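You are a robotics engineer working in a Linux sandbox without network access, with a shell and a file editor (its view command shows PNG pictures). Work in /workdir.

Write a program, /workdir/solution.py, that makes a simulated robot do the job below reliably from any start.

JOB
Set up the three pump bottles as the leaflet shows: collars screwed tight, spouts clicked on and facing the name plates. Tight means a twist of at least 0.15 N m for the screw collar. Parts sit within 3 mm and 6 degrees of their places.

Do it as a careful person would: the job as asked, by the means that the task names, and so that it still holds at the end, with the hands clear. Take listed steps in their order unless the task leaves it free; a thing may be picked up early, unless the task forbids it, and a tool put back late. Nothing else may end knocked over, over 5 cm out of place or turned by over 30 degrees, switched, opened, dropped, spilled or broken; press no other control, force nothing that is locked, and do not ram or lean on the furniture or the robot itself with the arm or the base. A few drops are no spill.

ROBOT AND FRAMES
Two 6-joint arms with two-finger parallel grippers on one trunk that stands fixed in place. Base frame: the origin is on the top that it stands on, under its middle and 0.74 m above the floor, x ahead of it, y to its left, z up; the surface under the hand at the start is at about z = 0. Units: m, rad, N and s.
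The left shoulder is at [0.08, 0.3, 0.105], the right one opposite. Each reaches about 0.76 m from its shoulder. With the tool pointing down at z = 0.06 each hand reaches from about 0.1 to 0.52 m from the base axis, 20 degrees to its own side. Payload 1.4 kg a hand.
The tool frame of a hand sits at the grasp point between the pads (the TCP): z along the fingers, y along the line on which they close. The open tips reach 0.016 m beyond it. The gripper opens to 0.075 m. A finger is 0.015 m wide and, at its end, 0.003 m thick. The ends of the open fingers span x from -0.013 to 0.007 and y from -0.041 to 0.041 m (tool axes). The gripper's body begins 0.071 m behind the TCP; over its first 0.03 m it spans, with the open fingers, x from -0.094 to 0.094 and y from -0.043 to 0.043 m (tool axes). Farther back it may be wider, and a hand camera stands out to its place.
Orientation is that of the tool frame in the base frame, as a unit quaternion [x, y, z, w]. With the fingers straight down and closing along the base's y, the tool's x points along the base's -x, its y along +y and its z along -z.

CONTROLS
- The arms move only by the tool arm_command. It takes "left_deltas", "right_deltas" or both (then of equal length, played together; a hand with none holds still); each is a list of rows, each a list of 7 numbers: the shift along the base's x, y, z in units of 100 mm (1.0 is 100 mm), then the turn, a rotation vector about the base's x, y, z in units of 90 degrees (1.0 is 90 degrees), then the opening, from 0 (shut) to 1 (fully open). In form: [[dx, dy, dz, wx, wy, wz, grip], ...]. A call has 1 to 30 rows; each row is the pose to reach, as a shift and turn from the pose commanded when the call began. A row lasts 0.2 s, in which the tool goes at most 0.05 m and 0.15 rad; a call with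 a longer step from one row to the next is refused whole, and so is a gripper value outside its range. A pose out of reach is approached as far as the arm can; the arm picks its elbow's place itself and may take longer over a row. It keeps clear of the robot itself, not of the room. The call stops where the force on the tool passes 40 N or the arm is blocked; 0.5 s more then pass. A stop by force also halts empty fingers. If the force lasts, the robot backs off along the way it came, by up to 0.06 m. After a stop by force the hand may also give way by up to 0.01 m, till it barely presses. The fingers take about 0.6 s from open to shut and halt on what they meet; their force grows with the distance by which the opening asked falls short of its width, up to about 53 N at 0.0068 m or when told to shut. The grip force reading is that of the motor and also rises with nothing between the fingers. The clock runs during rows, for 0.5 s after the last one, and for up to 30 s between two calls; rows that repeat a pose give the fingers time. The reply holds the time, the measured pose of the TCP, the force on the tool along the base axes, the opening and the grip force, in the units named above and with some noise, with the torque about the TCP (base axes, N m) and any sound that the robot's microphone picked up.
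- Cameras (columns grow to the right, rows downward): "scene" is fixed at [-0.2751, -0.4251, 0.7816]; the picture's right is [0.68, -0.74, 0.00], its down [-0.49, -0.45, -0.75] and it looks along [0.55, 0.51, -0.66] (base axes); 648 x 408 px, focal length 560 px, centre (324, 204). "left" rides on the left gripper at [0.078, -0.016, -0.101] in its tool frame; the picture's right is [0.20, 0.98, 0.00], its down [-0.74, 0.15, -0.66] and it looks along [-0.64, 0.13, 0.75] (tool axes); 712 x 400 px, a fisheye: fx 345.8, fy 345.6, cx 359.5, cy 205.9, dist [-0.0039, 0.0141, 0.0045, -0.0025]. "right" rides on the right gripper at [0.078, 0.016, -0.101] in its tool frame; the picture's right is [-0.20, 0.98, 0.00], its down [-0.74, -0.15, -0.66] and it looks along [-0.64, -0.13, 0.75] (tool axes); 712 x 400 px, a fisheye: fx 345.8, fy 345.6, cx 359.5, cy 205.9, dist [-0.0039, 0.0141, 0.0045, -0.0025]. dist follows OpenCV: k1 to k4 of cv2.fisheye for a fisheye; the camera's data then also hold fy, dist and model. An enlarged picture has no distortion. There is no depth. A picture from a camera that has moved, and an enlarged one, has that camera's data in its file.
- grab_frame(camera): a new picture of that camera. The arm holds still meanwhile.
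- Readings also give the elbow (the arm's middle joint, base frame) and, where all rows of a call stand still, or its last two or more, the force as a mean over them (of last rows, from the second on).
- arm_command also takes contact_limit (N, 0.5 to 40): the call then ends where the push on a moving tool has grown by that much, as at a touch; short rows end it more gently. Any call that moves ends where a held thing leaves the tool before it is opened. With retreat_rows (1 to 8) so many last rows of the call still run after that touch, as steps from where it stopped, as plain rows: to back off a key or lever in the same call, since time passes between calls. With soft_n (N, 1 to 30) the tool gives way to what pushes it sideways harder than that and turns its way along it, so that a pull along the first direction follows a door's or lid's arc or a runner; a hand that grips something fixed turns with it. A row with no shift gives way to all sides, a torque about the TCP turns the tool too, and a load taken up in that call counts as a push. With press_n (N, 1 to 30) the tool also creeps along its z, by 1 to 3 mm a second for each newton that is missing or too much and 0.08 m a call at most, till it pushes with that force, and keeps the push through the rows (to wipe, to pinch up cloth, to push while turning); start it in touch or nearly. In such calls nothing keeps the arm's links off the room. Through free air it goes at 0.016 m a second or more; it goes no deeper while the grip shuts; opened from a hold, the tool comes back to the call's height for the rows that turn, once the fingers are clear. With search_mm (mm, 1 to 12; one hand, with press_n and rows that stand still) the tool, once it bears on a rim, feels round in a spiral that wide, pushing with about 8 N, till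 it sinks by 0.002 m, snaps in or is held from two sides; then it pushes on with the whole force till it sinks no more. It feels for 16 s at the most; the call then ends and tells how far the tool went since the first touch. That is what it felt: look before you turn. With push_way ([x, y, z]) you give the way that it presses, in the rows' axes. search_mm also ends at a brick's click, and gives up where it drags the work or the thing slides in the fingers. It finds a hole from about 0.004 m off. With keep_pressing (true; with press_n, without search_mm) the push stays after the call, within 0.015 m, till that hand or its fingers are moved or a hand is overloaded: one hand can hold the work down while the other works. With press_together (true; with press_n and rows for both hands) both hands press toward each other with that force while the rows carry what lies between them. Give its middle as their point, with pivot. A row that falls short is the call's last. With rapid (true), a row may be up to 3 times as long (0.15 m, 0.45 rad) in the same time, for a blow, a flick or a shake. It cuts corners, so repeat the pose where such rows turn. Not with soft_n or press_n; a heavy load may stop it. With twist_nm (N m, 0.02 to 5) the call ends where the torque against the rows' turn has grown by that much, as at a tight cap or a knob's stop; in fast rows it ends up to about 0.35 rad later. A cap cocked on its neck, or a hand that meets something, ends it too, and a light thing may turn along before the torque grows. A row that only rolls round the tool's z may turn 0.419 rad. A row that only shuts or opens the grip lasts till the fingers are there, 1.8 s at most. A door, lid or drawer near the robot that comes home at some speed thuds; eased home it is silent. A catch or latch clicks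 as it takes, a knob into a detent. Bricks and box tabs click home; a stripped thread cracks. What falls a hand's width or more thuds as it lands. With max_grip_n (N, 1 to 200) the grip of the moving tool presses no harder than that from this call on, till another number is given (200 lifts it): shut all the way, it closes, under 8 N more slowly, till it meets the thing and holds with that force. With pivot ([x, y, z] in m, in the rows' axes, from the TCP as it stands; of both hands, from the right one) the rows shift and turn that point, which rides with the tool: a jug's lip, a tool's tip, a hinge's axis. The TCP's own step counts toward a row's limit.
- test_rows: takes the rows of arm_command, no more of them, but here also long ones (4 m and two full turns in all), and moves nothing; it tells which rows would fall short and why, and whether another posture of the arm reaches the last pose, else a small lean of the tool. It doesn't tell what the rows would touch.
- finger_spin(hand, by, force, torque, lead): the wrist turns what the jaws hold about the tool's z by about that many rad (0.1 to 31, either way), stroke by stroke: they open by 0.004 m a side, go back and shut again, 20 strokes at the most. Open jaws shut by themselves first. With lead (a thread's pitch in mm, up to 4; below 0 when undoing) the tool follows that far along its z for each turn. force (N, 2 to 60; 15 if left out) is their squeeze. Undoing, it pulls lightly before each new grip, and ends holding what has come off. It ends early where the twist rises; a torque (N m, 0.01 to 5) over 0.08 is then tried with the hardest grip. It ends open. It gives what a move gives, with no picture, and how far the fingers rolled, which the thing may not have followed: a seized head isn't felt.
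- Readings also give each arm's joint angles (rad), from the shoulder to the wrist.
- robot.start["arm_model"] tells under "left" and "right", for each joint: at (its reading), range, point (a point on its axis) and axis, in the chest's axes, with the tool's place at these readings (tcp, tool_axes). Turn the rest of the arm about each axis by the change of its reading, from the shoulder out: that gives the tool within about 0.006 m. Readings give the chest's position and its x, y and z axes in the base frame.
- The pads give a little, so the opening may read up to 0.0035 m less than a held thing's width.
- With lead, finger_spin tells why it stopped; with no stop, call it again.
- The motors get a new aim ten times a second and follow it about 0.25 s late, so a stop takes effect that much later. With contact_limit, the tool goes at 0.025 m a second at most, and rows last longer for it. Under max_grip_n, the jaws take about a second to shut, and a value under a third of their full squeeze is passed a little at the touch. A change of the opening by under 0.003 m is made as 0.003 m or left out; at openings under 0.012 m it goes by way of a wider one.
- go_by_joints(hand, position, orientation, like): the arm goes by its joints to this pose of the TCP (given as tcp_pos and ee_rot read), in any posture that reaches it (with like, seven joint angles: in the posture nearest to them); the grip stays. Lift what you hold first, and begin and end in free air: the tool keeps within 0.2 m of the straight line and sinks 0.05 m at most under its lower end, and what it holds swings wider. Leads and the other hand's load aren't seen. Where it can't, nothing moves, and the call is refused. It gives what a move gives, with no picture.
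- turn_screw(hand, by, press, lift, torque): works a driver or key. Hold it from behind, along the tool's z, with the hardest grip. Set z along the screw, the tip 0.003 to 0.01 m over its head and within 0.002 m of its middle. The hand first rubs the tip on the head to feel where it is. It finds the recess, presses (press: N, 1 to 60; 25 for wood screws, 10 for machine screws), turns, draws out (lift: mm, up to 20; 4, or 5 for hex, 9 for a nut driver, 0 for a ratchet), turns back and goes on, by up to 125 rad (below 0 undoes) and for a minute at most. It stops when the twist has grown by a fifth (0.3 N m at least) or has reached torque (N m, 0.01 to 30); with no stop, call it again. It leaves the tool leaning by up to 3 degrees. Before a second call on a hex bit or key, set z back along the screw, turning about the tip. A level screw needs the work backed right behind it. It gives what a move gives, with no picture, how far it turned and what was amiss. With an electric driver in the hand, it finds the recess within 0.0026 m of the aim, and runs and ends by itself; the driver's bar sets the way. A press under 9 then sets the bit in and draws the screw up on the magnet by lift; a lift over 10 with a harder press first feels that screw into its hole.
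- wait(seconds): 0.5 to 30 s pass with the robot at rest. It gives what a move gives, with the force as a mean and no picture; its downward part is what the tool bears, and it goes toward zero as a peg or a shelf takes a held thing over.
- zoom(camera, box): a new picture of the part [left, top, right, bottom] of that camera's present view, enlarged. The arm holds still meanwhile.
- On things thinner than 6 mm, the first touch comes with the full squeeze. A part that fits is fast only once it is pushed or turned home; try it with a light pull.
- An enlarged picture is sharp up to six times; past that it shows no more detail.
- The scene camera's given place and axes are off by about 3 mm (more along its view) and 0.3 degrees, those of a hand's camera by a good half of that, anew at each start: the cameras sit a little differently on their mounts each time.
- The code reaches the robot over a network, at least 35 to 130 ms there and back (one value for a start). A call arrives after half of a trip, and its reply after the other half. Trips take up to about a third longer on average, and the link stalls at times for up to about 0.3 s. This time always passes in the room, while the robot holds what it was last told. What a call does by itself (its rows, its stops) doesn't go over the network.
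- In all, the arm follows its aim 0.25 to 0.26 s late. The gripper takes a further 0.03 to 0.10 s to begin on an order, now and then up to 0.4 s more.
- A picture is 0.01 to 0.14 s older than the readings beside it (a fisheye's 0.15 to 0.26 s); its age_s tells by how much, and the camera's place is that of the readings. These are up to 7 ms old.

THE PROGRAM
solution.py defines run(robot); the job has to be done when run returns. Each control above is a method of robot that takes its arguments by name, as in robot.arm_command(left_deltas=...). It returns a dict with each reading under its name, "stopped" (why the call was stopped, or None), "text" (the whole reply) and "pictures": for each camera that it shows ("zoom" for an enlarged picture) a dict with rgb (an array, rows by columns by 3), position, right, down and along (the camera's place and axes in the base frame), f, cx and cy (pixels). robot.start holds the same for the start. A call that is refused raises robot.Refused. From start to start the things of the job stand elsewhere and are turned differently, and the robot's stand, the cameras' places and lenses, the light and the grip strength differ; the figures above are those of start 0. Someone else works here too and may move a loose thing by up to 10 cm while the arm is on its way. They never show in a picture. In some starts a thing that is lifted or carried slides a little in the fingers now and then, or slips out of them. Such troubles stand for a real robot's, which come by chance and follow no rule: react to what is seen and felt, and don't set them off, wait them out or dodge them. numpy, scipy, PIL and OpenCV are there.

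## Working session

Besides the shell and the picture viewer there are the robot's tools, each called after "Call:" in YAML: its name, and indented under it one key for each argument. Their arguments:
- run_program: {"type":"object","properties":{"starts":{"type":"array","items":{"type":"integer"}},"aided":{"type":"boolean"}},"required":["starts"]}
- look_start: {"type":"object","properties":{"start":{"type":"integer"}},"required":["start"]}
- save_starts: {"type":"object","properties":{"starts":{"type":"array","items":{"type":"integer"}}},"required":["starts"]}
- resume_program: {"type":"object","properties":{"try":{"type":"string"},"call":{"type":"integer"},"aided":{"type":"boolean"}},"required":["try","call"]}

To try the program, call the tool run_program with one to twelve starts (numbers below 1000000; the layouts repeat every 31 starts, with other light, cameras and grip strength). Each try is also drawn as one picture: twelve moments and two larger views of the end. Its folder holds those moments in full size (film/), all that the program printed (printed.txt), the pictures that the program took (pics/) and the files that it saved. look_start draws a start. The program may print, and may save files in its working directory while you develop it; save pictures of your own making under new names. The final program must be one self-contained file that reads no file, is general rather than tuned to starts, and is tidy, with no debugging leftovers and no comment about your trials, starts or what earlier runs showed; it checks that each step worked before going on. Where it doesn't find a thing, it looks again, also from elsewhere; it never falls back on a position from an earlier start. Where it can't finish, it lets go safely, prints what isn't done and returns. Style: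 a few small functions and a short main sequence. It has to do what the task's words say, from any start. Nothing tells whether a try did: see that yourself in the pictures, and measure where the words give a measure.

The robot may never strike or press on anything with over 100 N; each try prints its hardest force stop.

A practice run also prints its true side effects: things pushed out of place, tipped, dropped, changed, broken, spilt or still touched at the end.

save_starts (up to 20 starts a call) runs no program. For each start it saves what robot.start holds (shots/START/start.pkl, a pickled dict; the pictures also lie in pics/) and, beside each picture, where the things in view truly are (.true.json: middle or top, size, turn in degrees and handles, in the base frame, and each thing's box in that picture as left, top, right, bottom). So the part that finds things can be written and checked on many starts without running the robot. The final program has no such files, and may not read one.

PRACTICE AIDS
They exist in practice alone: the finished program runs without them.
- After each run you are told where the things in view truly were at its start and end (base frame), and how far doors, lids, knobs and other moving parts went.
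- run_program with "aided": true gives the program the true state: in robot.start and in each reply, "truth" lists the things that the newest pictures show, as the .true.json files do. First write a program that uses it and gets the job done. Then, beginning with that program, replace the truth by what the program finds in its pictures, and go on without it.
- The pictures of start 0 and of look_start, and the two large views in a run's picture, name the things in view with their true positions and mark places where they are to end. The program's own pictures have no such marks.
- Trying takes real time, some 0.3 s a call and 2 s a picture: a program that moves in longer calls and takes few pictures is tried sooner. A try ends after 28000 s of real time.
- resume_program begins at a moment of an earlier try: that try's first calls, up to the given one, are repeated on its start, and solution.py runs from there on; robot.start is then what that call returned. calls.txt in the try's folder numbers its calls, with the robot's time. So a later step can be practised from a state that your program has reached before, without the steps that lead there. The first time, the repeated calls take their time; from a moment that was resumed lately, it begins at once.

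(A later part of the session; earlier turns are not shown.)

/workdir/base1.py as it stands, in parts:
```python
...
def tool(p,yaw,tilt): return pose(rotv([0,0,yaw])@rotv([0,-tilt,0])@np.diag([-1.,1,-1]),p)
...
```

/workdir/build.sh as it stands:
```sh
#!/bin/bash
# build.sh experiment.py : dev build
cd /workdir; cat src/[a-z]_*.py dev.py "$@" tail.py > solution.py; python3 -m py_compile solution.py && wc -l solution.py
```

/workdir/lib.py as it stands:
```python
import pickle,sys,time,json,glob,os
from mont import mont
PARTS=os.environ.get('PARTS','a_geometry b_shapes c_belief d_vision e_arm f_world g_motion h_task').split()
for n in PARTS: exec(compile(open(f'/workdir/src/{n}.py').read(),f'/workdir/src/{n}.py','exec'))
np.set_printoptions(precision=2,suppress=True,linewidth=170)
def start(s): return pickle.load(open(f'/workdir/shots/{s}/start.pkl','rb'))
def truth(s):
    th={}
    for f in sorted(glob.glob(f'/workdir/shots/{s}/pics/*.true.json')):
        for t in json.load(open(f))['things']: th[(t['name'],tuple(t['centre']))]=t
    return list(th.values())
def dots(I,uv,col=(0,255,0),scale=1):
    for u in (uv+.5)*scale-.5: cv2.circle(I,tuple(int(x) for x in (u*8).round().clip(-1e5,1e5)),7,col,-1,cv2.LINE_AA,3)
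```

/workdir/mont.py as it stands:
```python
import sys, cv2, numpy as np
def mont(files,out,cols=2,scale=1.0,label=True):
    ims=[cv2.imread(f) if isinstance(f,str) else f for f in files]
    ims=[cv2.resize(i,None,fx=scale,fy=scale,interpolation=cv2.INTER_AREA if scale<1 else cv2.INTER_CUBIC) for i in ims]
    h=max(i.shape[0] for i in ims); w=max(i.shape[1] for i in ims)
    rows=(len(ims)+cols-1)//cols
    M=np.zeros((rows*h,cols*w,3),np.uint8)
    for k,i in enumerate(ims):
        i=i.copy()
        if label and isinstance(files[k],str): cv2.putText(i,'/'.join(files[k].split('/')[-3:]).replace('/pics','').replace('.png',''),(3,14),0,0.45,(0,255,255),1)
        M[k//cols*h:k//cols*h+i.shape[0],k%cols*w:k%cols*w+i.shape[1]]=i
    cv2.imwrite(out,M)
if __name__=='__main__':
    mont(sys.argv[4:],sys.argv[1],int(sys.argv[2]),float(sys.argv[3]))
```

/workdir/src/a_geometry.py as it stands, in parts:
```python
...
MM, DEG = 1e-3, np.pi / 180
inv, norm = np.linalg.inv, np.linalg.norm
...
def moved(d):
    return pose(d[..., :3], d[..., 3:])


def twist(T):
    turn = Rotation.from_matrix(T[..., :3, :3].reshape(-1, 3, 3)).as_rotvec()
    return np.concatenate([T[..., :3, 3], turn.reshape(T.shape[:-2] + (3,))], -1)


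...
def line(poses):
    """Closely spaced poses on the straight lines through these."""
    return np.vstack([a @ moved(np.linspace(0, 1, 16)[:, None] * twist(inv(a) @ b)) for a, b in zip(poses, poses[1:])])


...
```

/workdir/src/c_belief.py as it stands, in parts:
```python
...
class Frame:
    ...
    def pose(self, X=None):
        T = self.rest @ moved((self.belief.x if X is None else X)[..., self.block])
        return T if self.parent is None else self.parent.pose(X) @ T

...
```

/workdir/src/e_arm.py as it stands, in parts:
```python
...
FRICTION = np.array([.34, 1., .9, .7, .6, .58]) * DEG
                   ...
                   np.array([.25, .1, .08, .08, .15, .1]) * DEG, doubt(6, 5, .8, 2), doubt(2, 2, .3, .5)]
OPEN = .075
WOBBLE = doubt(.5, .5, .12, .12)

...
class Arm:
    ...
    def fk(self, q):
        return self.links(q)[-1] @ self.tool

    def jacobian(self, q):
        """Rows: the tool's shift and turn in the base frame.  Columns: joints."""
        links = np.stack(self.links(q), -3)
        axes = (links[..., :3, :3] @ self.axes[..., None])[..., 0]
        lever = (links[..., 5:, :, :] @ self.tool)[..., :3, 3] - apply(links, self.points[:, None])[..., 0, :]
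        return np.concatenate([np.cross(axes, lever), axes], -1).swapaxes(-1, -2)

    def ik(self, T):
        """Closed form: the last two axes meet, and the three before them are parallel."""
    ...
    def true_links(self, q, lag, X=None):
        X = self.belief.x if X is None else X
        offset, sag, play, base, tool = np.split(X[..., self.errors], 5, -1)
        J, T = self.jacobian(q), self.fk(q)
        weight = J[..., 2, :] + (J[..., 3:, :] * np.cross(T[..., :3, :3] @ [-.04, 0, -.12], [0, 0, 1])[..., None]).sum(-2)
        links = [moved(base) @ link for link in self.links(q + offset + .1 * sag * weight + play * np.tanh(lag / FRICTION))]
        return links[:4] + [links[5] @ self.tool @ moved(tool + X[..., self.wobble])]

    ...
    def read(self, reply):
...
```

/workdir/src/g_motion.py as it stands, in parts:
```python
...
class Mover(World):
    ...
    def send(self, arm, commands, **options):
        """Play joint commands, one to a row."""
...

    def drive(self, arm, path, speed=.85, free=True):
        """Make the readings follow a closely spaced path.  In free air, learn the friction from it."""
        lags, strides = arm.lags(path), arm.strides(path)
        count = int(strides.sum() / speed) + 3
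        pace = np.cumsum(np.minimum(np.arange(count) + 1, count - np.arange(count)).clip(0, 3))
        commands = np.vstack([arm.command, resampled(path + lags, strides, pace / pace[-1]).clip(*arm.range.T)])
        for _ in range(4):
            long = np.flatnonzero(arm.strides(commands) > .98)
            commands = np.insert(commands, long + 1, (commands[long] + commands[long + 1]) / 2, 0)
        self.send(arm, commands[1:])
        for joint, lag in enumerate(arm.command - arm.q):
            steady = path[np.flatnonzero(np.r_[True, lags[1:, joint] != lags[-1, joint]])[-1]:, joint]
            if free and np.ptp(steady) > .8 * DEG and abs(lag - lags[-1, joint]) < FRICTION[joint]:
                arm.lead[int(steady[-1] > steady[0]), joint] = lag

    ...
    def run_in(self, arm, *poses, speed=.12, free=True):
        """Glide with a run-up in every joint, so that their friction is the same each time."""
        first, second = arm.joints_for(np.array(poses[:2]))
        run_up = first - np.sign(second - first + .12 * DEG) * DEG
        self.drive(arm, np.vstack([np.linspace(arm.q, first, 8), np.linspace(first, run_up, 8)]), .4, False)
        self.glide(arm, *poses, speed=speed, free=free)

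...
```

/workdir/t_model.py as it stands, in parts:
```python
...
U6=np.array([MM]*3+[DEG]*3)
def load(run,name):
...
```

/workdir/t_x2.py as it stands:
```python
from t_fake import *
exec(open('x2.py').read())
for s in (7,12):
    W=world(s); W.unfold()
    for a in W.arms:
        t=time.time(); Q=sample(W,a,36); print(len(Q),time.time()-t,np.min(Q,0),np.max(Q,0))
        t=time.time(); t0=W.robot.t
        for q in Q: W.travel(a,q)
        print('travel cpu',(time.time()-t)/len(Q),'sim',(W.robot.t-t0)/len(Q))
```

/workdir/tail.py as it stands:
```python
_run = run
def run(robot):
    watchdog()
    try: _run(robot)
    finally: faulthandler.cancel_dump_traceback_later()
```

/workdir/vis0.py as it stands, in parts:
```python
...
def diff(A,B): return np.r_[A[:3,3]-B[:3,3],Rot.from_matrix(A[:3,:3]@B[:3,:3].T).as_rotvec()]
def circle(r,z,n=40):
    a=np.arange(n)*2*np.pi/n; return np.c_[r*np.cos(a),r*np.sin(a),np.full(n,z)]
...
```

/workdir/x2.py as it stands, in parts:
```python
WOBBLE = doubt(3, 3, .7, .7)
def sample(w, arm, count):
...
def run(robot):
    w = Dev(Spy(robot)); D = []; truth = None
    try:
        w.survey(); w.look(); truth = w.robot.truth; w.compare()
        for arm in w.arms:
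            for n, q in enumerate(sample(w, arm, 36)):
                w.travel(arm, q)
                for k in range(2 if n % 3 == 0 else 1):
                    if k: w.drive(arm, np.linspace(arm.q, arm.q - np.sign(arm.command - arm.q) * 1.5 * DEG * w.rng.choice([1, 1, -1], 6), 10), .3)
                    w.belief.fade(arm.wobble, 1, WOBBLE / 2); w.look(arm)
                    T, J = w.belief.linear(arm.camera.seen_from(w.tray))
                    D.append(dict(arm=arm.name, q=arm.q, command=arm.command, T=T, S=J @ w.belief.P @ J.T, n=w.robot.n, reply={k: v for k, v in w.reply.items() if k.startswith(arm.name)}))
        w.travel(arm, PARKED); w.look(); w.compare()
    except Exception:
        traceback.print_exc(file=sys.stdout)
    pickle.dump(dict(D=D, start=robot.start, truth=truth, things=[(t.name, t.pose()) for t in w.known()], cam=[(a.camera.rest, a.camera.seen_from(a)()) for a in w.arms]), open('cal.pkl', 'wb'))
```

```bash
cd /workdir && cat > t_model2.py <<'EOF'
from t_model import *
sets=[load(run,name) for run in('008_start38','008_start43') for name in('left','right')]
W=np.array([.5*MM]*3+[.1*DEG]*3)
def grav(a,q,com=(-.04,0,-.12)):
    J,T=a.jacobian(q),a.fk(q)
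    return J[...,2,:]+(J[...,3:,:]*np.cross(T[...,:3,:3]@np.array(com),[0,0,1])[...,None]).sum(-2)
def fitm(S,terms,show=False):
    a,q,lag,tools,sig,D=S
    sizes={'off':6,'sag':6,'play':6,'base':6,'tool':6,'gplay':6,'gain':6,'sin':12,'sin2':12,'links':24,'lag':6,'com':2}
    pri={'off':5*DEG,'sag':5,'play':DEG,'base':np.r_[[.01]*3,[2*DEG]*3],'tool':np.r_[[.005]*3,[2*DEG]*3],'gplay':2*DEG,'gain':.05,'sin':3*DEG,'sin2':2*DEG,'links':np.tile(np.r_[[.003]*3,[DEG]*3],4),'lag':1,'com':.05}
    prior=np.concatenate([np.ones(sizes[t])*pri[t] for t in terms])
    def model(x):
        p=dict(zip(terms,np.split(x*prior,np.cumsum([sizes[t] for t in terms])[:-1]))); g=lambda k:p.get(k,np.zeros(sizes[k]))
        w=grav(a,q,np.r_[g('com'),0]+[-.04,0,-.12])
        qq=q+g('off')+.1*g('sag')*w+g('play')*np.tanh(lag/FRICTION)+g('gplay')*np.tanh(w/.01)+g('gain')*(q-a.zero)+g('sin')[:6]*np.sin(q)+g('sin')[6:]*np.cos(q)+g('sin2')[:6]*np.sin(2*q)+g('sin2')[6:]*np.cos(2*q)+g('lag')*lag
        ang=(qq-a.zero)[...,None,None]; turns=np.eye(4)+np.sin(ang)*a.screws+(1-np.cos(ang))*(a.screws@a.screws)
        T=pose(a.points[0])@moved(g('base'))@pose(-a.points[0])
        for j in range(6):
            if 1<=j<=4: T=T@pose(a.points[j])@moved(g('links')[6*j-6:6*j])@pose(-a.points[j])
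            T=T@turns[:,j]
        return T@a.tool@moved(g('tool')),p
    res=lambda x:twist(inv(model(x)[0])@tools)
    r=least_squares(lambda x:np.r_[(res(x)/W).ravel(),x],np.zeros(len(prior)),loss='soft_l1',f_scale=2)
    e=res(r.x)/U6
    if show:
        for k,v in model(r.x)[1].items(): print('   ',k,v/(U6 if k in('base','tool') else 1 if k in('sag','gain','lag') else MM if k=='com' else np.tile(U6,4) if k=='links' else DEG))
    return e,model(r.x)
if __name__=='__main__':
  B=['off','sag','play','base','tool']
  for terms in (['off'],['off','base','tool'],B,B+['gplay'],B+['gain'],B+['sin'],B+['sin2'],B+['links'],B+['com'],B+['gplay','gain'],B+['gplay','sin']):
    print(terms); print('  ',*[np.sqrt((fitm(S,terms)[0]**2).mean(0)) for S in sets])
EOF
timeout 550 python3 t_model2.py
```

```text
['off']
   [3.55 5.73 4.94 0.64 0.89 1.64] [5.24 5.09 3.07 0.53 0.66 1.34] [6.39 7.21 4.55 0.56 0.75 1.03] [6.42 5.92 3.88 0.45 0.63 0.79]
['off', 'base', 'tool']
   [2.31 1.67 1.44 0.61 0.88 1.61] [2.6  2.34 2.31 0.52 0.63 1.34] [2.22 2.08 1.33 0.43 0.68 1.  ] [1.82 1.7  1.21 0.35 0.59 0.77]
['off', 'sag', 'play', 'base', 'tool']
   [1.94 1.49 1.05 0.41 0.47 0.85] [1.96 1.54 1.42 0.35 0.4  0.68] [1.63 1.69 0.82 0.3  0.42 0.62] [1.27 1.25 0.78 0.25 0.33 0.5 ]
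['off', 'sag', 'play', 'base', 'tool', 'gplay']
   [1.98 1.51 1.05 0.4  0.47 0.86] [1.96 1.52 1.4  0.34 0.39 0.67] [1.61 1.67 0.82 0.3  0.41 0.57] [1.26 1.25 0.78 0.25 0.33 0.5 ]
['off', 'sag', 'play', 'base', 'tool', 'gain']
   [1.9  1.48 1.05 0.41 0.47 0.75] [1.83 1.57 1.29 0.32 0.37 0.6 ] [1.64 1.66 0.79 0.3  0.39 0.56] [1.24 1.23 0.8  0.24 0.33 0.5 ]
['off', 'sag', 'play', 'base', 'tool', 'sin']
   [1.89 1.47 0.99 0.4  0.45 0.76] [1.76 1.53 1.24 0.32 0.35 0.58] [1.61 1.52 0.78 0.29 0.4  0.56] [1.22 1.24 0.77 0.23 0.33 0.48]
['off', 'sag', 'play', 'base', 'tool', 'sin2']
   [1.92 1.47 0.99 0.4  0.45 0.79] [1.76 1.48 1.25 0.32 0.34 0.57] [1.6  1.57 0.82 0.3  0.39 0.57] [1.22 1.24 0.76 0.23 0.32 0.49]
['off', 'sag', 'play', 'base', 'tool', 'links']
   [1.86 1.41 1.05 0.37 0.44 0.86] [1.92 1.42 1.26 0.34 0.4  0.68] [1.68 1.57 0.77 0.27 0.42 0.59] [1.22 1.21 0.78 0.23 0.32 0.49]
['off', 'sag', 'play', 'base', 'tool', 'com']
   [1.93 1.51 1.04 0.41 0.46 0.86] [1.86 1.6  1.41 0.34 0.36 0.67] [1.63 1.62 0.77 0.29 0.43 0.54] [1.27 1.24 0.77 0.25 0.32 0.51]
['off', 'sag', 'play', 'base', 'tool', 'gplay', 'gain']
   [1.92 1.49 1.05 0.4  0.46 0.75] [1.82 1.49 1.27 0.31 0.36 0.6 ] [1.59 1.64 0.8  0.3  0.38 0.53] [1.23 1.24 0.8  0.24 0.33 0.5 ]
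['off', 'sag', 'play', 'base', 'tool', 'gplay', 'sin']
   [1.9  1.47 0.99 0.4  0.45 0.76] [1.79 1.49 1.23 0.31 0.35 0.57] [1.58 1.48 0.78 0.29 0.38 0.53] [1.22 1.24 0.77 0.23 0.33 0.48]
```

```bash
cd /workdir && cat > t_model3.py <<'EOF'
from t_model2 import *
B=['off','sag','play','base','tool']
ims=[]
for S in sets:
    a,q,lag,tools,sig,D=S
    e,(T,p)=fitm(S,B,True)
    dq=(a.ik(tools)-a.ik(T))/DEG+p['play']*np.tanh(lag/FRICTION)/DEG
    small=np.r_[False,abs(np.diff(q,axis=0)).max(1)<.05]
    print('small',np.sqrt((e[small]**2).mean(0)),'big',np.sqrt((e[~small]**2).mean(0)))
    w=grav(a,q); step=np.r_[np.zeros((1,6)),np.diff(q,axis=0)]
    I=np.full((3*160,6*300,3),255,np.uint8)
    for r,F in enumerate((lag,w,step)):
        for j in range(6):
            f=F[:,j]; f=(f-f.min())/(np.ptp(f)+1e-9); cv2.rectangle(I,(j*300,r*160),(j*300+299,r*160+159),(200,200,200)); cv2.line(I,(j*300,r*160+80),(j*300+299,r*160+80),(220,220,220))
            for x,y,s_ in zip(f,dq[:,j],small): cv2.circle(I,(int(j*300+10+x*280),int(r*160+80-y*35)),3,(0,0,255) if s_ else (0,0,0),-1)
    ims.append(I)
cv2.imwrite('/tmp/m.png',np.vstack(ims[:3:2]))
EOF
python3 t_model3.py
```

```text
    off [-0.44 -0.38  0.65  4.86 -0.86 -2.53]
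    sag [ 0.   -0.28  0.44 -1.59 -5.99  0.46]
    play [-0.45 -0.32 -0.18 -0.34 -0.58 -1.58]
    base [19.46 -1.51 -5.56  0.06 -0.56  0.07]
    tool [-1.49  0.94 -0.01 -0.08 -0.32  0.28]
small [0.63 1.25 0.36 0.24 0.16 1.09] big [2.18 1.55 1.18 0.45 0.53 0.77]
    off [ 0.51 -0.83 -1.23  3.07  2.16 -0.12]
    sag [-0.   -0.33 -1.1  -1.38 -1.55  2.28]
    play [-0.41 -0.3  -0.2  -0.36 -0.54 -1.36]
    base [14.05  4.24 -1.58 -0.22 -0.47  0.08]
    tool [-1.05 -0.08  1.13  0.26 -0.12 -0.01]
small [0.82 0.58 0.59 0.25 0.31 0.76] big [2.19 1.73 1.59 0.37 0.42 0.66]
    off [ 0.52 -0.25 -0.75  4.16  2.26 -3.38]
    sag [ 0.   -0.11 -0.77 -0.11 -2.02  7.38]
    play [-0.34 -0.2  -0.12 -0.36 -0.42 -0.78]
    base [16.35 -5.57 -5.43  0.35 -0.65 -0.08]
    tool [-0.7   0.85  0.4   0.04 -0.07  0.41]
small [1.06 1.28 0.47 0.14 0.18 0.4 ] big [1.77 1.8  0.91 0.33 0.47 0.67]
    off [-0.02 -0.04  0.36  3.33 -0.63 -0.68]
    sag [-0.   -0.25 -0.06 -2.06 -3.56  0.97]
    play [-0.35 -0.26 -0.09 -0.28 -0.38 -0.7 ]
    base [16.43 -0.66 -1.57 -0.09 -0.69 -0.  ]
    tool [-1.28  0.17  1.73  0.32 -0.26 -0.13]
small [0.54 1.26 0.54 0.24 0.13 0.48] big [1.43 1.24 0.84 0.25 0.38 0.51]
```

View /tmp/m.png

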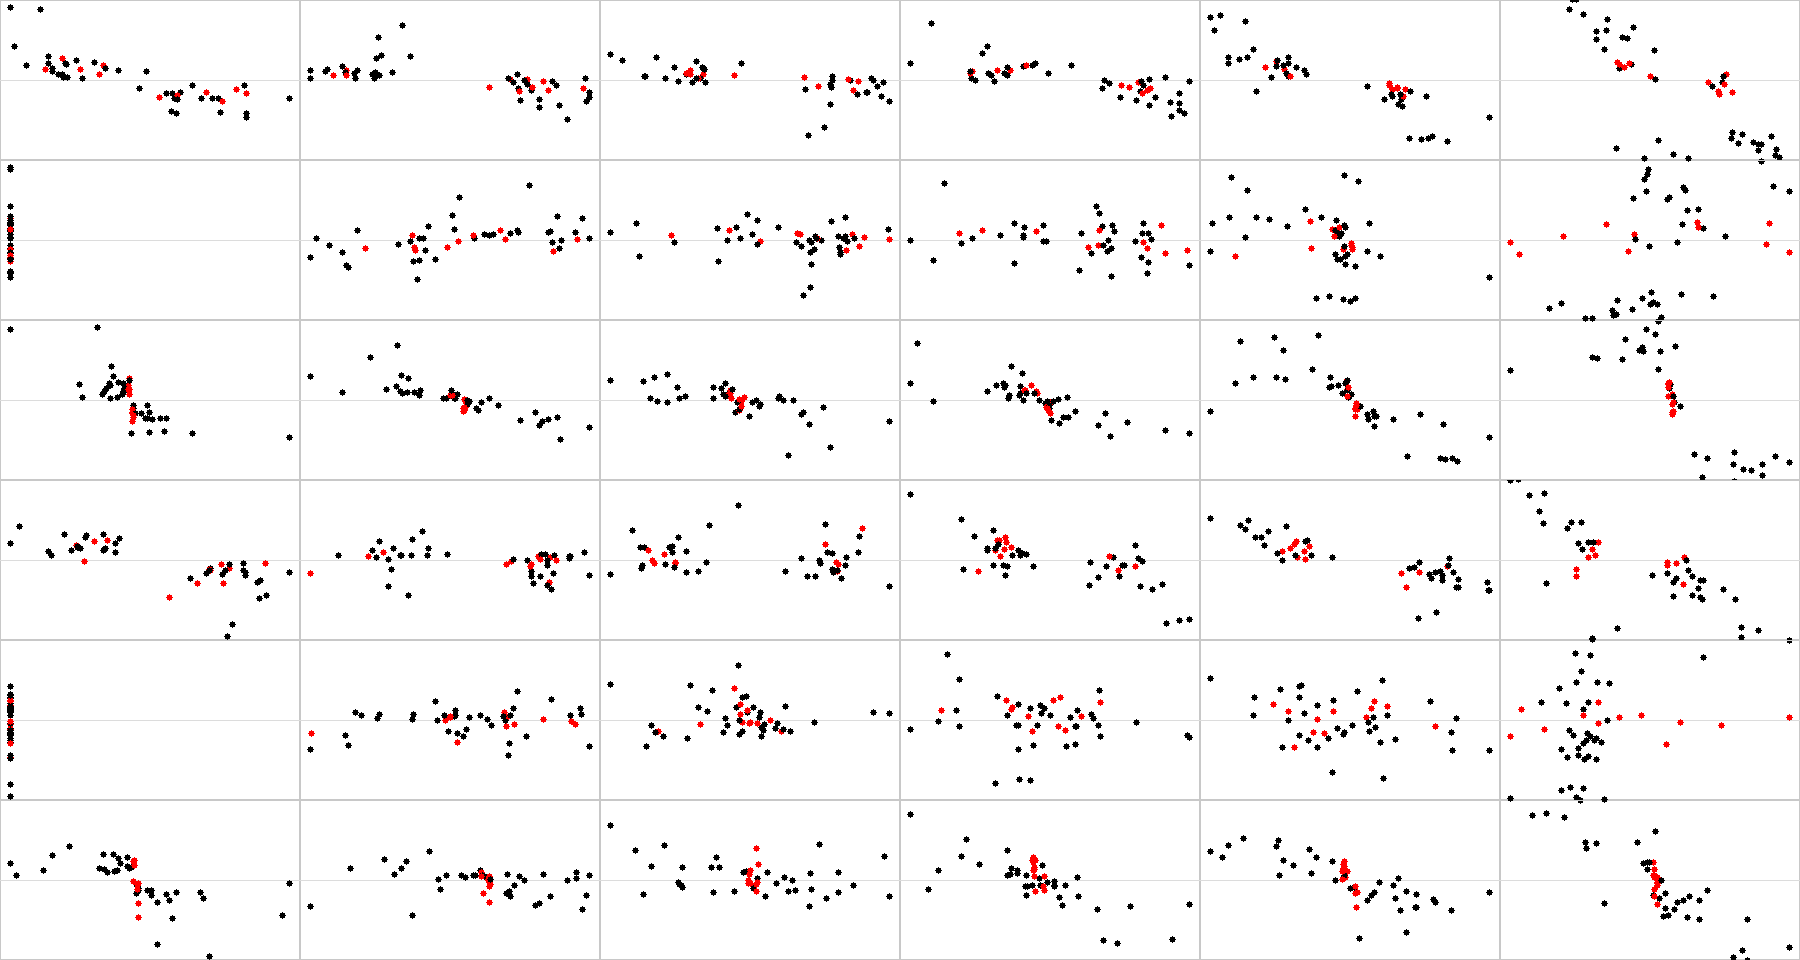

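```bash
cd /workdir && python3 - <<'EOF'
p='src/g_motion.py'; s=open(p).read()
s=s.replace("def drive(self, arm, path, speed=.85, free=True):","def drive(self, arm, path, speed=.85, free=True, rest=3):")
s=s.replace('''In free air, learn the friction from it."""''','''In free air, learn the friction from it.

        Pictures are older than their readings, so the last rows let the arm come to rest."""''')
s=s.replace("        self.send(arm, commands[1:])\n","        self.send(arm, np.vstack([commands[1:]] + [commands[-1]] * rest))\n")
s=s.replace("np.linspace(first, run_up, 8)]), .4, False)","np.linspace(first, run_up, 8)]), .4, False, 0)")
open(p,'w').write(s)
p='src/e_arm.py'; s=open(p).read()
s=s.replace("OPEN = .075\n","USUAL_ERRORS = np.r_[0, 0, 0, 3.5 * DEG, np.zeros(14), .014, 0, -.003, 0, -.5 * DEG, np.zeros(7)]\nOPEN = .075\n")
s=s.replace("np.split(X[..., self.errors], 5, -1)","np.split(X[..., self.errors] + USUAL_ERRORS, 5, -1)")
open(p,'w').write(s)
EOF
sed -i 's/WOBBLE = doubt(3, 3, .7, .7)/WOBBLE = doubt(1.5, 1.5, .4, .4)/; s/sample(w, arm, 36)/sample(w, arm, 30)/' x2.py; ./build.sh x2.py; timeout 100 python3 t_x2.py
```

```text
1204 solution.py
36 0.5981385707855225 [-0.52 -0.86  0.83  0.74  0.98 -1.38] [1.5  0.73 2.39 1.44 2.17 1.87]
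travel cpu 0.06814735465579563 sim 3.7416666666666663
36 0.7960219383239746 [-0.1  -0.76  0.8   0.06  0.85 -1.8 ] [1.37 0.62 2.33 1.46 1.82 1.9 ]
travel cpu 0.057848215103149414 sim 3.5083333333333337
36 0.8082160949707031 [-0.49 -0.86  0.84  0.8   0.98 -1.65] [1.4  0.83 2.39 1.45 2.17 1.77]
travel cpu 0.07022408644358318 sim 3.708333333333334
36 1.8327314853668213 [ 0.02 -0.76  1.02  0.5   0.57 -1.8 ] [1.66 0.62 2.4  1.45 2.   1.45]
travel cpu 0.04940818415747748 sim 3.736111111111112
```

Call:
run_program:
  starts: [2,13]
  aided: true

```text
start 2: the program ran to its end; ended at 361 s after 176 calls; force stops 0; side effects: none; picture: runs/009_start2/film.png
truly, at the start (base frame, m): blue square bottle middle [0.101, -0.109, 0.052], turned -127.0 degrees; white pump middle [0.468, 0.215, 0.072], turned 91.0 degrees; blue name plate middle [0.407, 0.142, 0.024], turned -89.0 degrees; cream square bottle middle [0.457, -0.285, 0.052], turned -145.0 degrees; white pump middle [0.406, 0.214, 0.072], turned 91.0 degrees; cream name plate middle [0.345, 0.141, 0.024], turned -89.0 degrees; red square bottle middle [0.326, -0.197, 0.052], turned -2.0 degrees; white pump middle [0.344, 0.213, 0.072], turned 91.0 degrees; red name plate middle [0.469, 0.143, 0.024], turned -89.0 degrees; screw collar middle [0.171, -0.062, 0.008], turned 71.0 degrees; pump spout middle [0.185, 0.169, 0.011], turned 122.0 degrees; screw collar middle [0.465, 0.062, 0.008], turned 137.0 degrees; pump spout middle [0.486, -0.014, 0.011], turned 165.0 degrees; screw collar middle [0.269, 0.132, 0.008], turned 31.0 degrees; pump spout middle [0.496, -0.101, 0.011], turned -46.0 degrees; medium hair roller middle [0.363, 0.311, 0.031], turned 90.0 degrees
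truly, at the end (base frame, m): blue square bottle middle [0.101, -0.109, 0.052], turned -127.0 degrees; white pump middle [0.468, 0.215, 0.072], turned 91.0 degrees; cream square bottle middle [0.457, -0.285, 0.052], turned -145.0 degrees; red square bottle middle [0.326, -0.197, 0.052], turned -2.0 degrees; white pump middle [0.344, 0.213, 0.072], turned 91.0 degrees; red name plate middle [0.469, 0.143, 0.024], turned -89.0 degrees; screw collar middle [0.171, -0.062, 0.008], turned 71.0 degrees; pump spout middle [0.185, 0.169, 0.011], turned 122.0 degrees; screw collar middle [0.465, 0.062, 0.008], turned 137.0 degrees; pump spout middle [0.486, -0.014, 0.011], turned 165.0 degrees; screw collar middle [0.269, 0.132, 0.008], turned 31.0 degrees; pump spout middle [0.496, -0.101, 0.011], turned -46.0 degrees; drying rack middle [0.407, 0.171, 0.049], turned 91.0 degrees; medium hair roller middle [0.465, 0.311, 0.015], turned 90.0 degrees; toy duck middle [0.21, -0.52, 0.021], turned -60.0 degrees; orange bath cup middle [0.125, -0.525, 0.017], turned 90.0 degrees
pu21! pu25? co88 sp46! sp68
 126  246.4 identify [662.  20.  60.] []
 127  246.4 identify [661.  82.  60.] []
 128  246.4 identify [ 665. -106.   60.] []
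 129  246.4 identify [662. -10.  60.] []
 130  246.4 identify [ 668. -137.   60.] []
 131  246.4 identify [656. -20.  10.] []
 132  246.4 identify [640. 104.  10.] []
 133  246.4 identify [ 641. -100.   10.] []
 134  246.4 identify [641. -46.  10.] []
 137   look r w [ 0.4 -2.3  0.9  0.5  0.2  0. ] tr24! fi95 fi89 tr23! ra22? pu42! pu36! sp83 na19! na29!
 138  272.1 identify [ 720. -270.   60.] []
 139  272.1 identify [ 694. -184.   10.] []
 140  272.1 identify [ 699. -159.   10.] []
 141  272.1 identify [ 577. -265.   10.] []
 142  272.1 identify [ 694. -233.   10.] []
 143  272.1 identify [ 690. -283.   10.] []
 144  272.1 identify [ 687. -257.   10.] []
 145  272.1 identify [729.  65.  10.] []
 147   look r w [-1.7  0.8 -2.4 -0.3 -0.7  0.3] tr22! fi100 fi89 tr18! ra38? pu16! co0! co29! sp38? sp87 sp19!
 148  290.9 identify [347. 232.  60.] []
 149  290.9 identify [757.  38.  10.] []
 150  290.9 identify [754. -49.  10.] []
 153   look l w [ 2.1 -1.5  0.3  0.   0.1 -0.3] tr37! fi88 fi94 tr38! ra41! bo63 pu41! pu25! pu26! co93 co34! sp50
 154  311.2 identify [414.  82.  10.] []
 155  311.2 identify [331. 112.  10.] []
 156  311.2 identify [317. 281.  10.] []
 157  311.2 identify [397. 363.  10.] []
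 158  311.2 identify [434. 308.  10.] []
 159  311.2 identify [426.  63.  10.] []
 162   look r w [-1.9 -1.   1.9 -1.6 -0.4 -0.1] tr26! fi99 fi90 tr16! ra24? pu62 pu34! pu30! co79 sp22? sp29! na22! na17!
 163  332.6 identify [ 711. -116.   10.] []
 164  332.6 identify [ 701. -191.   10.] []
 165  332.6 identify [715. -84.  10.] []
 166  332.6 identify [ 731. -100.   10.] []
 167  332.6 identify [ 704. -167.   10.] []
 168  332.6 identify [ 706. -222.   10.] []
 169  332.6 identify [ 732. -129.   10.] []
 172   look l w [-0.2  0.8  1.1 -0.3  0.   0.3] tr33! fi88 fi93 tr24! ra38! pu32! sp41! sp83
 173  353.8 identify [652. -23.  60.] []
 174  353.8 identify [655. -66.  60.] []
 175  353.8 identify [647. -91.  60.] []
 176  353.8 identify [610. -58.  60.] []
Traceback (most recent call last):
  File "solution.py", line 1187, in run
    w.survey(); w.look(); truth = w.robot.truth; w.compare()
    ~~~~~~~~^^
  File "solution.py", line 984, in survey
    self.search()
    ~~~~~~~~~~~^^
  File "solution.py", line 1002, in search
    raise Trouble(f'found no {self.lost()[0].name}')
<run_path>.Trouble: found no bottle

start 13: the program ran to its end; ended at 400 s after 196 calls; force stops 0; side effects: none; picture: runs/009_start13/film.png
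truly, at the start (base frame, m): blue square bottle middle [0.279, -0.657, 0.052], turned -161.0 degrees; white pump middle [0.44, -0.083, 0.072], turned 95.0 degrees; blue name plate middle [0.384, -0.16, 0.024], turned -85.0 degrees; cream square bottle middle [0.464, -0.401, 0.052], turned -121.0 degrees; white pump middle [0.378, -0.088, 0.072], turned 95.0 degrees; cream name plate middle [0.322, -0.165, 0.024], turned -85.0 degrees; red square bottle middle [0.411, -0.573, 0.052], turned -171.0 degrees; white pump middle [0.316, -0.093, 0.072], turned 95.0 degrees; red name plate middle [0.446, -0.155, 0.024], turned -85.0 degrees; screw collar middle [0.184, -0.128, 0.008], turned -103.0 degrees; pump spout middle [0.141, -0.471, 0.011], turned 76.0 degrees; screw collar middle [0.114, -0.192, 0.008], turned 32.0 degrees; pump spout middle [0.133, -0.012, 0.011], turned -99.0 degrees; screw collar middle [0.469, -0.326, 0.008], turned -105.0 degrees; pump spout middle [0.154, -0.294, 0.011], turned -99.0 degrees; roller heater middle [0.335, 0.33, 0.045], turned -90.0 degrees
truly, at the end (base frame, m): blue square bottle middle [0.279, -0.657, 0.052], turned -161.0 degrees; white pump middle [0.44, -0.083, 0.072], turned 95.0 degrees; blue name plate middle [0.384, -0.16, 0.024], turned -85.0 degrees; cream square bottle middle [0.464, -0.401, 0.052], turned -121.0 degrees; white pump middle [0.378, -0.088, 0.072], turned 95.0 degrees; cream name plate middle [0.322, -0.165, 0.024], turned -85.0 degrees; red square bottle middle [0.411, -0.573, 0.052], turned -171.0 degrees; white pump middle [0.316, -0.093, 0.072], turned 95.0 degrees; red name plate middle [0.446, -0.155, 0.024], turned -85.0 degrees; screw collar middle [0.184, -0.128, 0.008], turned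 -103.0 degrees; pump spout middle [0.141, -0.471, 0.011], turned 76.0 degrees; screw collar middle [0.114, -0.192, 0.008], turned 32.0 degrees; pump spout middle [0.133, -0.012, 0.011], turned -99.0 degrees; screw collar middle [0.469, -0.326, 0.008], turned -105.0 degrees; pump spout middle [0.154, -0.294, 0.011], turned -99.0 degrees; clear lid middle [0.35, 0.58, 0.049], turned 0.0 degrees
co100 sp85 sp58 na43? na48? na79
 188   look r w [ 0.3 -0.5 -0.4 -0.  -0.1  0. ] tr86 fi81 fi88 tr97 ra96 bo87 bo97 co64 sp90 na87 na93
 190   look r w [ 0.1  0.6  0.3  0.  -0.   0. ] tr86 fi91 fi88 tr98 ra94 bo86 bo99 co72 na96
 192   look r w [-1.1 -0.1 -0.4  0.1  0.1  0. ] tr87 fi97 fi88 tr100 ra93 bo92 bo97 pu88 pu88 co90 na83 na74 na98
 194   look r w [ 0.2  0.7 -0.2  0.   0.   0.2] tr80 fi84 fi87 tr92 ra90 bo91 bo64 bo88 pu61 pu77 pu88 co78 sp79 na72 na96 na98
 196   look s w  tr98 ra93 bo93 bo94 pu80 pu88 pu90 co80 co100 co100 sp98 sp96 na62 na94 na96
      true blue square bottle [ 279. -657.   52.] [0.0, 0.104] yaw -161.0 tilt 0 | est [ 278.75 -665.13   -0.01   -0.01    0.01   18.14]
      true white pump [440. -83.  72.] [0.01, 0.134] yaw 95.0 tilt 0 | est [442.35 -90.36  10.37  -0.16  -0.36   4.39]
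      true blue name plate [ 384. -160.   24.] [0.008, 0.04] yaw -85.0 tilt 0 | est [ 385.77 -166.71    7.78    0.32   -0.55    4.45]
      true cream square bottle [ 464. -401.   52.] [0.0, 0.104] yaw -121.0 tilt 0 | est [ 464.79 -408.04   -0.02   -0.01   -0.02   59.8 ]
      true white pump [378. -88.  72.] [0.01, 0.134] yaw 95.0 tilt 0 | est [380.43 -95.28  10.33  -0.25  -0.38   4.39]
      true cream name plate [ 322. -165.   24.] [0.008, 0.04] yaw -85.0 tilt 0 | est [ 324.46 -171.49    8.27    0.04   -2.33    4.36]
      true red square bottle [ 411. -573.   52.] [0.0, 0.104] yaw -171.0 tilt 0 | est [ 411.67 -581.49   -0.02   -0.04   -0.07    9.12]
      true white pump [316. -93.  72.] [0.01, 0.134] yaw 95.0 tilt 0 | est [318.47 -99.83  10.28  -0.14  -0.39   4.39]
      true red name plate [ 446. -155.   24.] [0.008, 0.04] yaw -85.0 tilt 0 | est [ 446.13 -162.43    7.2    -0.59    3.62    4.33]
      true screw collar [ 184. -128.    8.] [0.0, 0.017] yaw -103.0 tilt 0 | est [ 185.63 -134.15   -0.11    0.02   -0.      0.74]
      true pump spout [ 141. -471.   11.] [0.0, 0.023] yaw 76.0 tilt 0 | est [ 126.78 -474.35   -0.01   -0.02   -0.03  -14.82]
      true screw collar [ 114. -192.    8.] [0.0, 0.017] yaw 32.0 tilt 0 | est [ 115.28 -198.26   -0.06    0.04    0.     -1.18]
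      true pump spout [133. -12.  11.] [0.0, 0.023] yaw -99.0 tilt 0 | est [149.21 -20.13   0.05   0.05  -0.01 171.11]
      true screw collar [ 469. -326.    8.] [0.0, 0.017] yaw -105.0 tilt 0 | est [ 470.22 -333.14    0.01    0.01    0.01   -1.61]
      true pump spout [ 154. -294.   11.] [0.0, 0.023] yaw -99.0 tilt 0 | est [ 169.06 -303.24    0.12    0.07   -0.    172.36]
```

```bash
cd /workdir; head -30 runs/009_start2/printed.txt | cut -c1-160; echo; head -50 runs/009_start13/printed.txt | grep -v true | cut -c1-160; ls runs/009_start2/pics | head -5; python3 mont.py /tmp/m.png 2 1.2 runs/009_start2/pics/002_scene.png $(ls runs/009_start2/o*.jpg | head -3)
```

```text
   5    5.3 identify [ 324. -196.   60.] ['bottle']
   6    5.3 identify [463. 276.  60.] []
   7    5.3 identify [291. 394.  60.] []
   8    5.3 identify [219. 393.  60.] []
   9    5.3 identify [185.  30.  60.] []
  10    5.3 identify [460.  59.  10.] ['collar']
  11    5.3 identify [266. 129.  10.] ['collar']
  12    5.3 identify [271. 444.  10.] []
  13    5.3 identify [464. -48.  10.] ['spout']
  14    5.3 identify [177. 163.  10.] ['spout']
  15    5.3 identify [434. 330.  10.] []
  16    5.3 identify [ 657. -157.   10.] []
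  17    5.3 identify [ 469. -327.   10.] []
  18    5.3 identify [ 646. -132.   16.] []
  19    5.3 identify [670.   9.  16.] []
  20    5.3 identify [443. 333.  16.] []
  21    5.3 identify [457. -52.  16.] []
  22    5.3 identify [268. 436.  16.] []
  23    5.3 identify [724. -69.  16.] []
  24    5.3 identify [291. 301.  16.] []
  25    5.3 identify [314. 207.  16.] []
  27   look l w [-0.9 -5.4  1.4 -1.9 -1.2  6.6] tr39! fi88 fi97 tr28! ra49! bo85 pu10? pu41! pu44! co76 sp70
  29   look l w [0.  0.1 1.3 0.  0.3 0.2] tr40! fi88 fi95 tr28! ra11! bo88 pu14! pu68 pu41! co73 sp76
  32   look r w [13.6 -9.2  0.9  1.   1.4  6.6] tr37! fi98 fi89 tr28! ra32? pu51 pu21! co72 co25! sp6! na26! na31!
  34   look r w [ 6.4 -7.3 -4.4  2.5 -2.  -0.3] tr27? fi98 fi86 tr36? ra29! bo60 pu27! pu28! pu44! co18! co44! sp44! sp24! na26! na26! na64
  35   look s w  tr51 ra46! bo95 pu34! pu38! pu50 co96 co14? sp76 na42! na51 na67
  36   58.3 identify [285. 384.  60.] []
  37   58.3 identify [338. 211.  60.] []
  38   58.3 identify [184.  27.  60.] []
  39   58.3 identify [272. 446.  10.] []

   5    5.2 identify [ 410. -580.   60.] ['bottle']
   6    5.2 identify [ 462. -407.   60.] ['bottle']
   7    5.2 identify [ 165. -129.   60.] ['collar']
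   8    5.2 identify [ 154. -289.   60.] ['spout']
   9    5.2 identify [134. -27.  60.] ['spout']
  10    5.2 identify [ 107. -195.   60.] ['collar']
  11    5.2 identify [ 468. -332.   10.] ['collar']
  12    5.2 identify [ 178. -749.   16.] []
  13    5.2 identify [ 15. -69.  16.] []
  14    5.2 identify [ 358. -215.   16.] []
  15    5.2 identify [ 509. -542.   16.] []
  18   look l w [-4.9  3.6  8.3 -0.5  0.3 -0.1] tr88 fi88 fi83 tr91 ra95 bo81 bo91 pu100 co78 co91 sp90 na93 na93
  20   look l w [ 0.1 -0.5  0.7  0.3 -0.   0. ] tr85 fi90 fi98 tr92 ra93 bo73 bo89 pu81 pu82 pu67 co90 co98 co90 sp77 na87
  23   look r w [-2.5  2.  -2.9 -0.  -8.   0.1] tr89 fi99 fi86 tr97 ra86 bo90 bo99 pu93 pu91 co89 na85 na98 na83
  25   look r w [-1.8  6.4 -3.7 -0.3  0.   0.2] tr88 fi97 fi87 tr98 ra90 bo88 pu91 pu90 pu94 co82 na87 na74 na91
  26   look s w  tr99 ra88 bo92 bo95 pu89 pu89 pu89 co67 co100 sp97 na6? na92 na96
  27   53.9 identify [ 280. -663.   60.] ['bottle']
  28   53.9 identify [ 126. -475.   16.] ['spout']
  29   look s w  tr99 ra87 bo96 bo91 bo96 pu89 pu87 pu90 co66 co100 sp93 sp97 na47? na94 na94
  32   look l w [-1.  -2.2  0.3  0.4 -0.4  0.3] tr82 fi90 fi97 tr94 ra88 pu89 co92 co87 sp65 na87 na80 na92
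  34   look l w [ 0.4  1.   0.8 -0.1  0.1 -0.1] tr89 fi90 fi97 tr96 ra88 pu86 pu100 co93 co92 sp91 sp75 na85 na95 na92
  36   look l w [ 0.6  0.4 -0.9  0.2  0.3 -0. ] tr77 fi89 fi93 tr89 ra93 bo85 bo36! pu83 pu72 pu65 co52 co98 co92 sp79 sp75
  38   look l w [ 1.3 -0.4  0.9 -0.2 -0.4  0.5] tr83 fi90 fi99 tr91 ra93 pu92 co95 co92 sp73 sp53 na92 na68 na82
  41   look l w [ 0.  -0.3  0.5 -0.  -0.3 -0.1] tr83 fi86 fi98 tr94 ra96 bo79 bo89 pu86 pu89 pu77 co78 co77 co83 sp71 sp90 sp86
  43   look l w [-0.8 -0.5 -0.2  0.   0.1  0.2] tr85 fi89 fi99 tr94 ra96 bo91 bo56 pu84 pu90 pu81 co81 co74 co89 sp82 sp89 sp87
  45   look l w [-0.7 -0.4  1.1  0.  -0.1 -0.1] tr80 fi85 fi96 tr79 ra92 bo76 bo65 pu81 pu80 pu73 co87 co84 sp78 sp76 sp82
  47   look l w [ 0.9  0.3 -0.3  0.1  0.  -0. ] tr80 fi89 fi99 tr71 ra98 bo22? bo73 pu96 pu80 pu92 co72 co86 co98 sp77 sp80
  49   look l w [-0.3  0.3  0.4  0.2 -0.   0. ] tr90? fi88 fi96 ra90 pu87 pu88 pu89
  51   look l w [-0.3 -0.7 -0.   0.1 -0.  -0.1] tr92? fi86 fi96 ra96 pu100 pu88 pu89
  53   look l w [ 0.3  0.8 -0.5 -0.1  0.3  0.2] tr82? fi89 fi100 ra88 pu81 pu68 pu84 co89 sp76 na98 na100
  55   look l w [-0.5 -0.  -0.6 -0.   0.1 -0.1] tr74 fi90 fi91 tr89 ra91 bo68 bo70 bo72 pu29! pu66 co85 co94 co90 sp68 sp53 na86
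  57   look l w [-1.3  0.6 -0.3 -0.  -0.2 -0. ] tr58 fi89 fi98 tr66 ra88 bo18? pu40! co0? co29? co67 sp87
  59   look l w [-0.3  0.1  0.7  0.1  0.1  0.1] tr55 fi88 fi98 tr53 ra78 bo26? pu23! co0? co75 sp83
  61   look l w [ 0.5 -0.7 -0.2  0.   0.1 -0.1] tr78 fi89 fi98 tr91 ra94 bo80 bo75 bo81 pu40? pu90 pu89 co77 co87 co94 sp22! sp66
  63   look l w [ 0.  -0.1  0.3  0.1  0.1  0.1] tr69 fi90 fi99 tr88 ra95 bo54 bo17? pu90 pu49! co48! co86 co84 sp89 sp0?
000_left.json
000_left.png
000_right.json
000_right.png
000_scene.json[ WARN:0@0.012] global loadsave.cpp:275 findDecoder imread_('runs/009_start2/pics/002_scene.png'): can't open/read file: check file path/integrity
Traceback (most recent call last):
  File "/workdir/mont.py", line 14, in <module>
    mont(sys.argv[4:],sys.argv[1],int(sys.argv[2]),float(sys.argv[3]))
    ~~~~^^^^^^^^^^^^^^^^^^^^^^^^^^^^^^^^^^^^^^^^^^^^^^^^^^^^^^^^^^^^^^
  File "/workdir/mont.py", line 4, in mont
    ims=[cv2.resize(i,None,fx=scale,fy=scale,interpolation=cv2.INTER_AREA if scale<1 else cv2.INTER_CUBIC) for i in ims]
         ~~~~~~~~~~^^^^^^^^^^^^^^^^^^^^^^^^^^^^^^^^^^^^^^^^^^^^^^^^^^^^^^^^^^^^^^^^^^^^^^^^^^^^^^^^^^^^^^^
cv2.error: OpenCV(4.12.0) /io/opencv/modules/imgproc/src/resize.cpp:4208: error: (-215:Assertion failed) !ssize.empty() in function 'resize'
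```

```bash
cd /workdir && ls runs/009_start2/pics | grep scene; python3 mont.py /tmp/m.png 2 1.3 $(ls runs/009_start2/pics/*scene.png | sed -n 2p) runs/009_start2/o0035.jpg runs/009_start13/o0057.jpg runs/009_start13/o0196.jpg
```

```text
000_scene.json
000_scene.png
005_scene.json
005_scene.png
044_scene.json
044_scene.png
```

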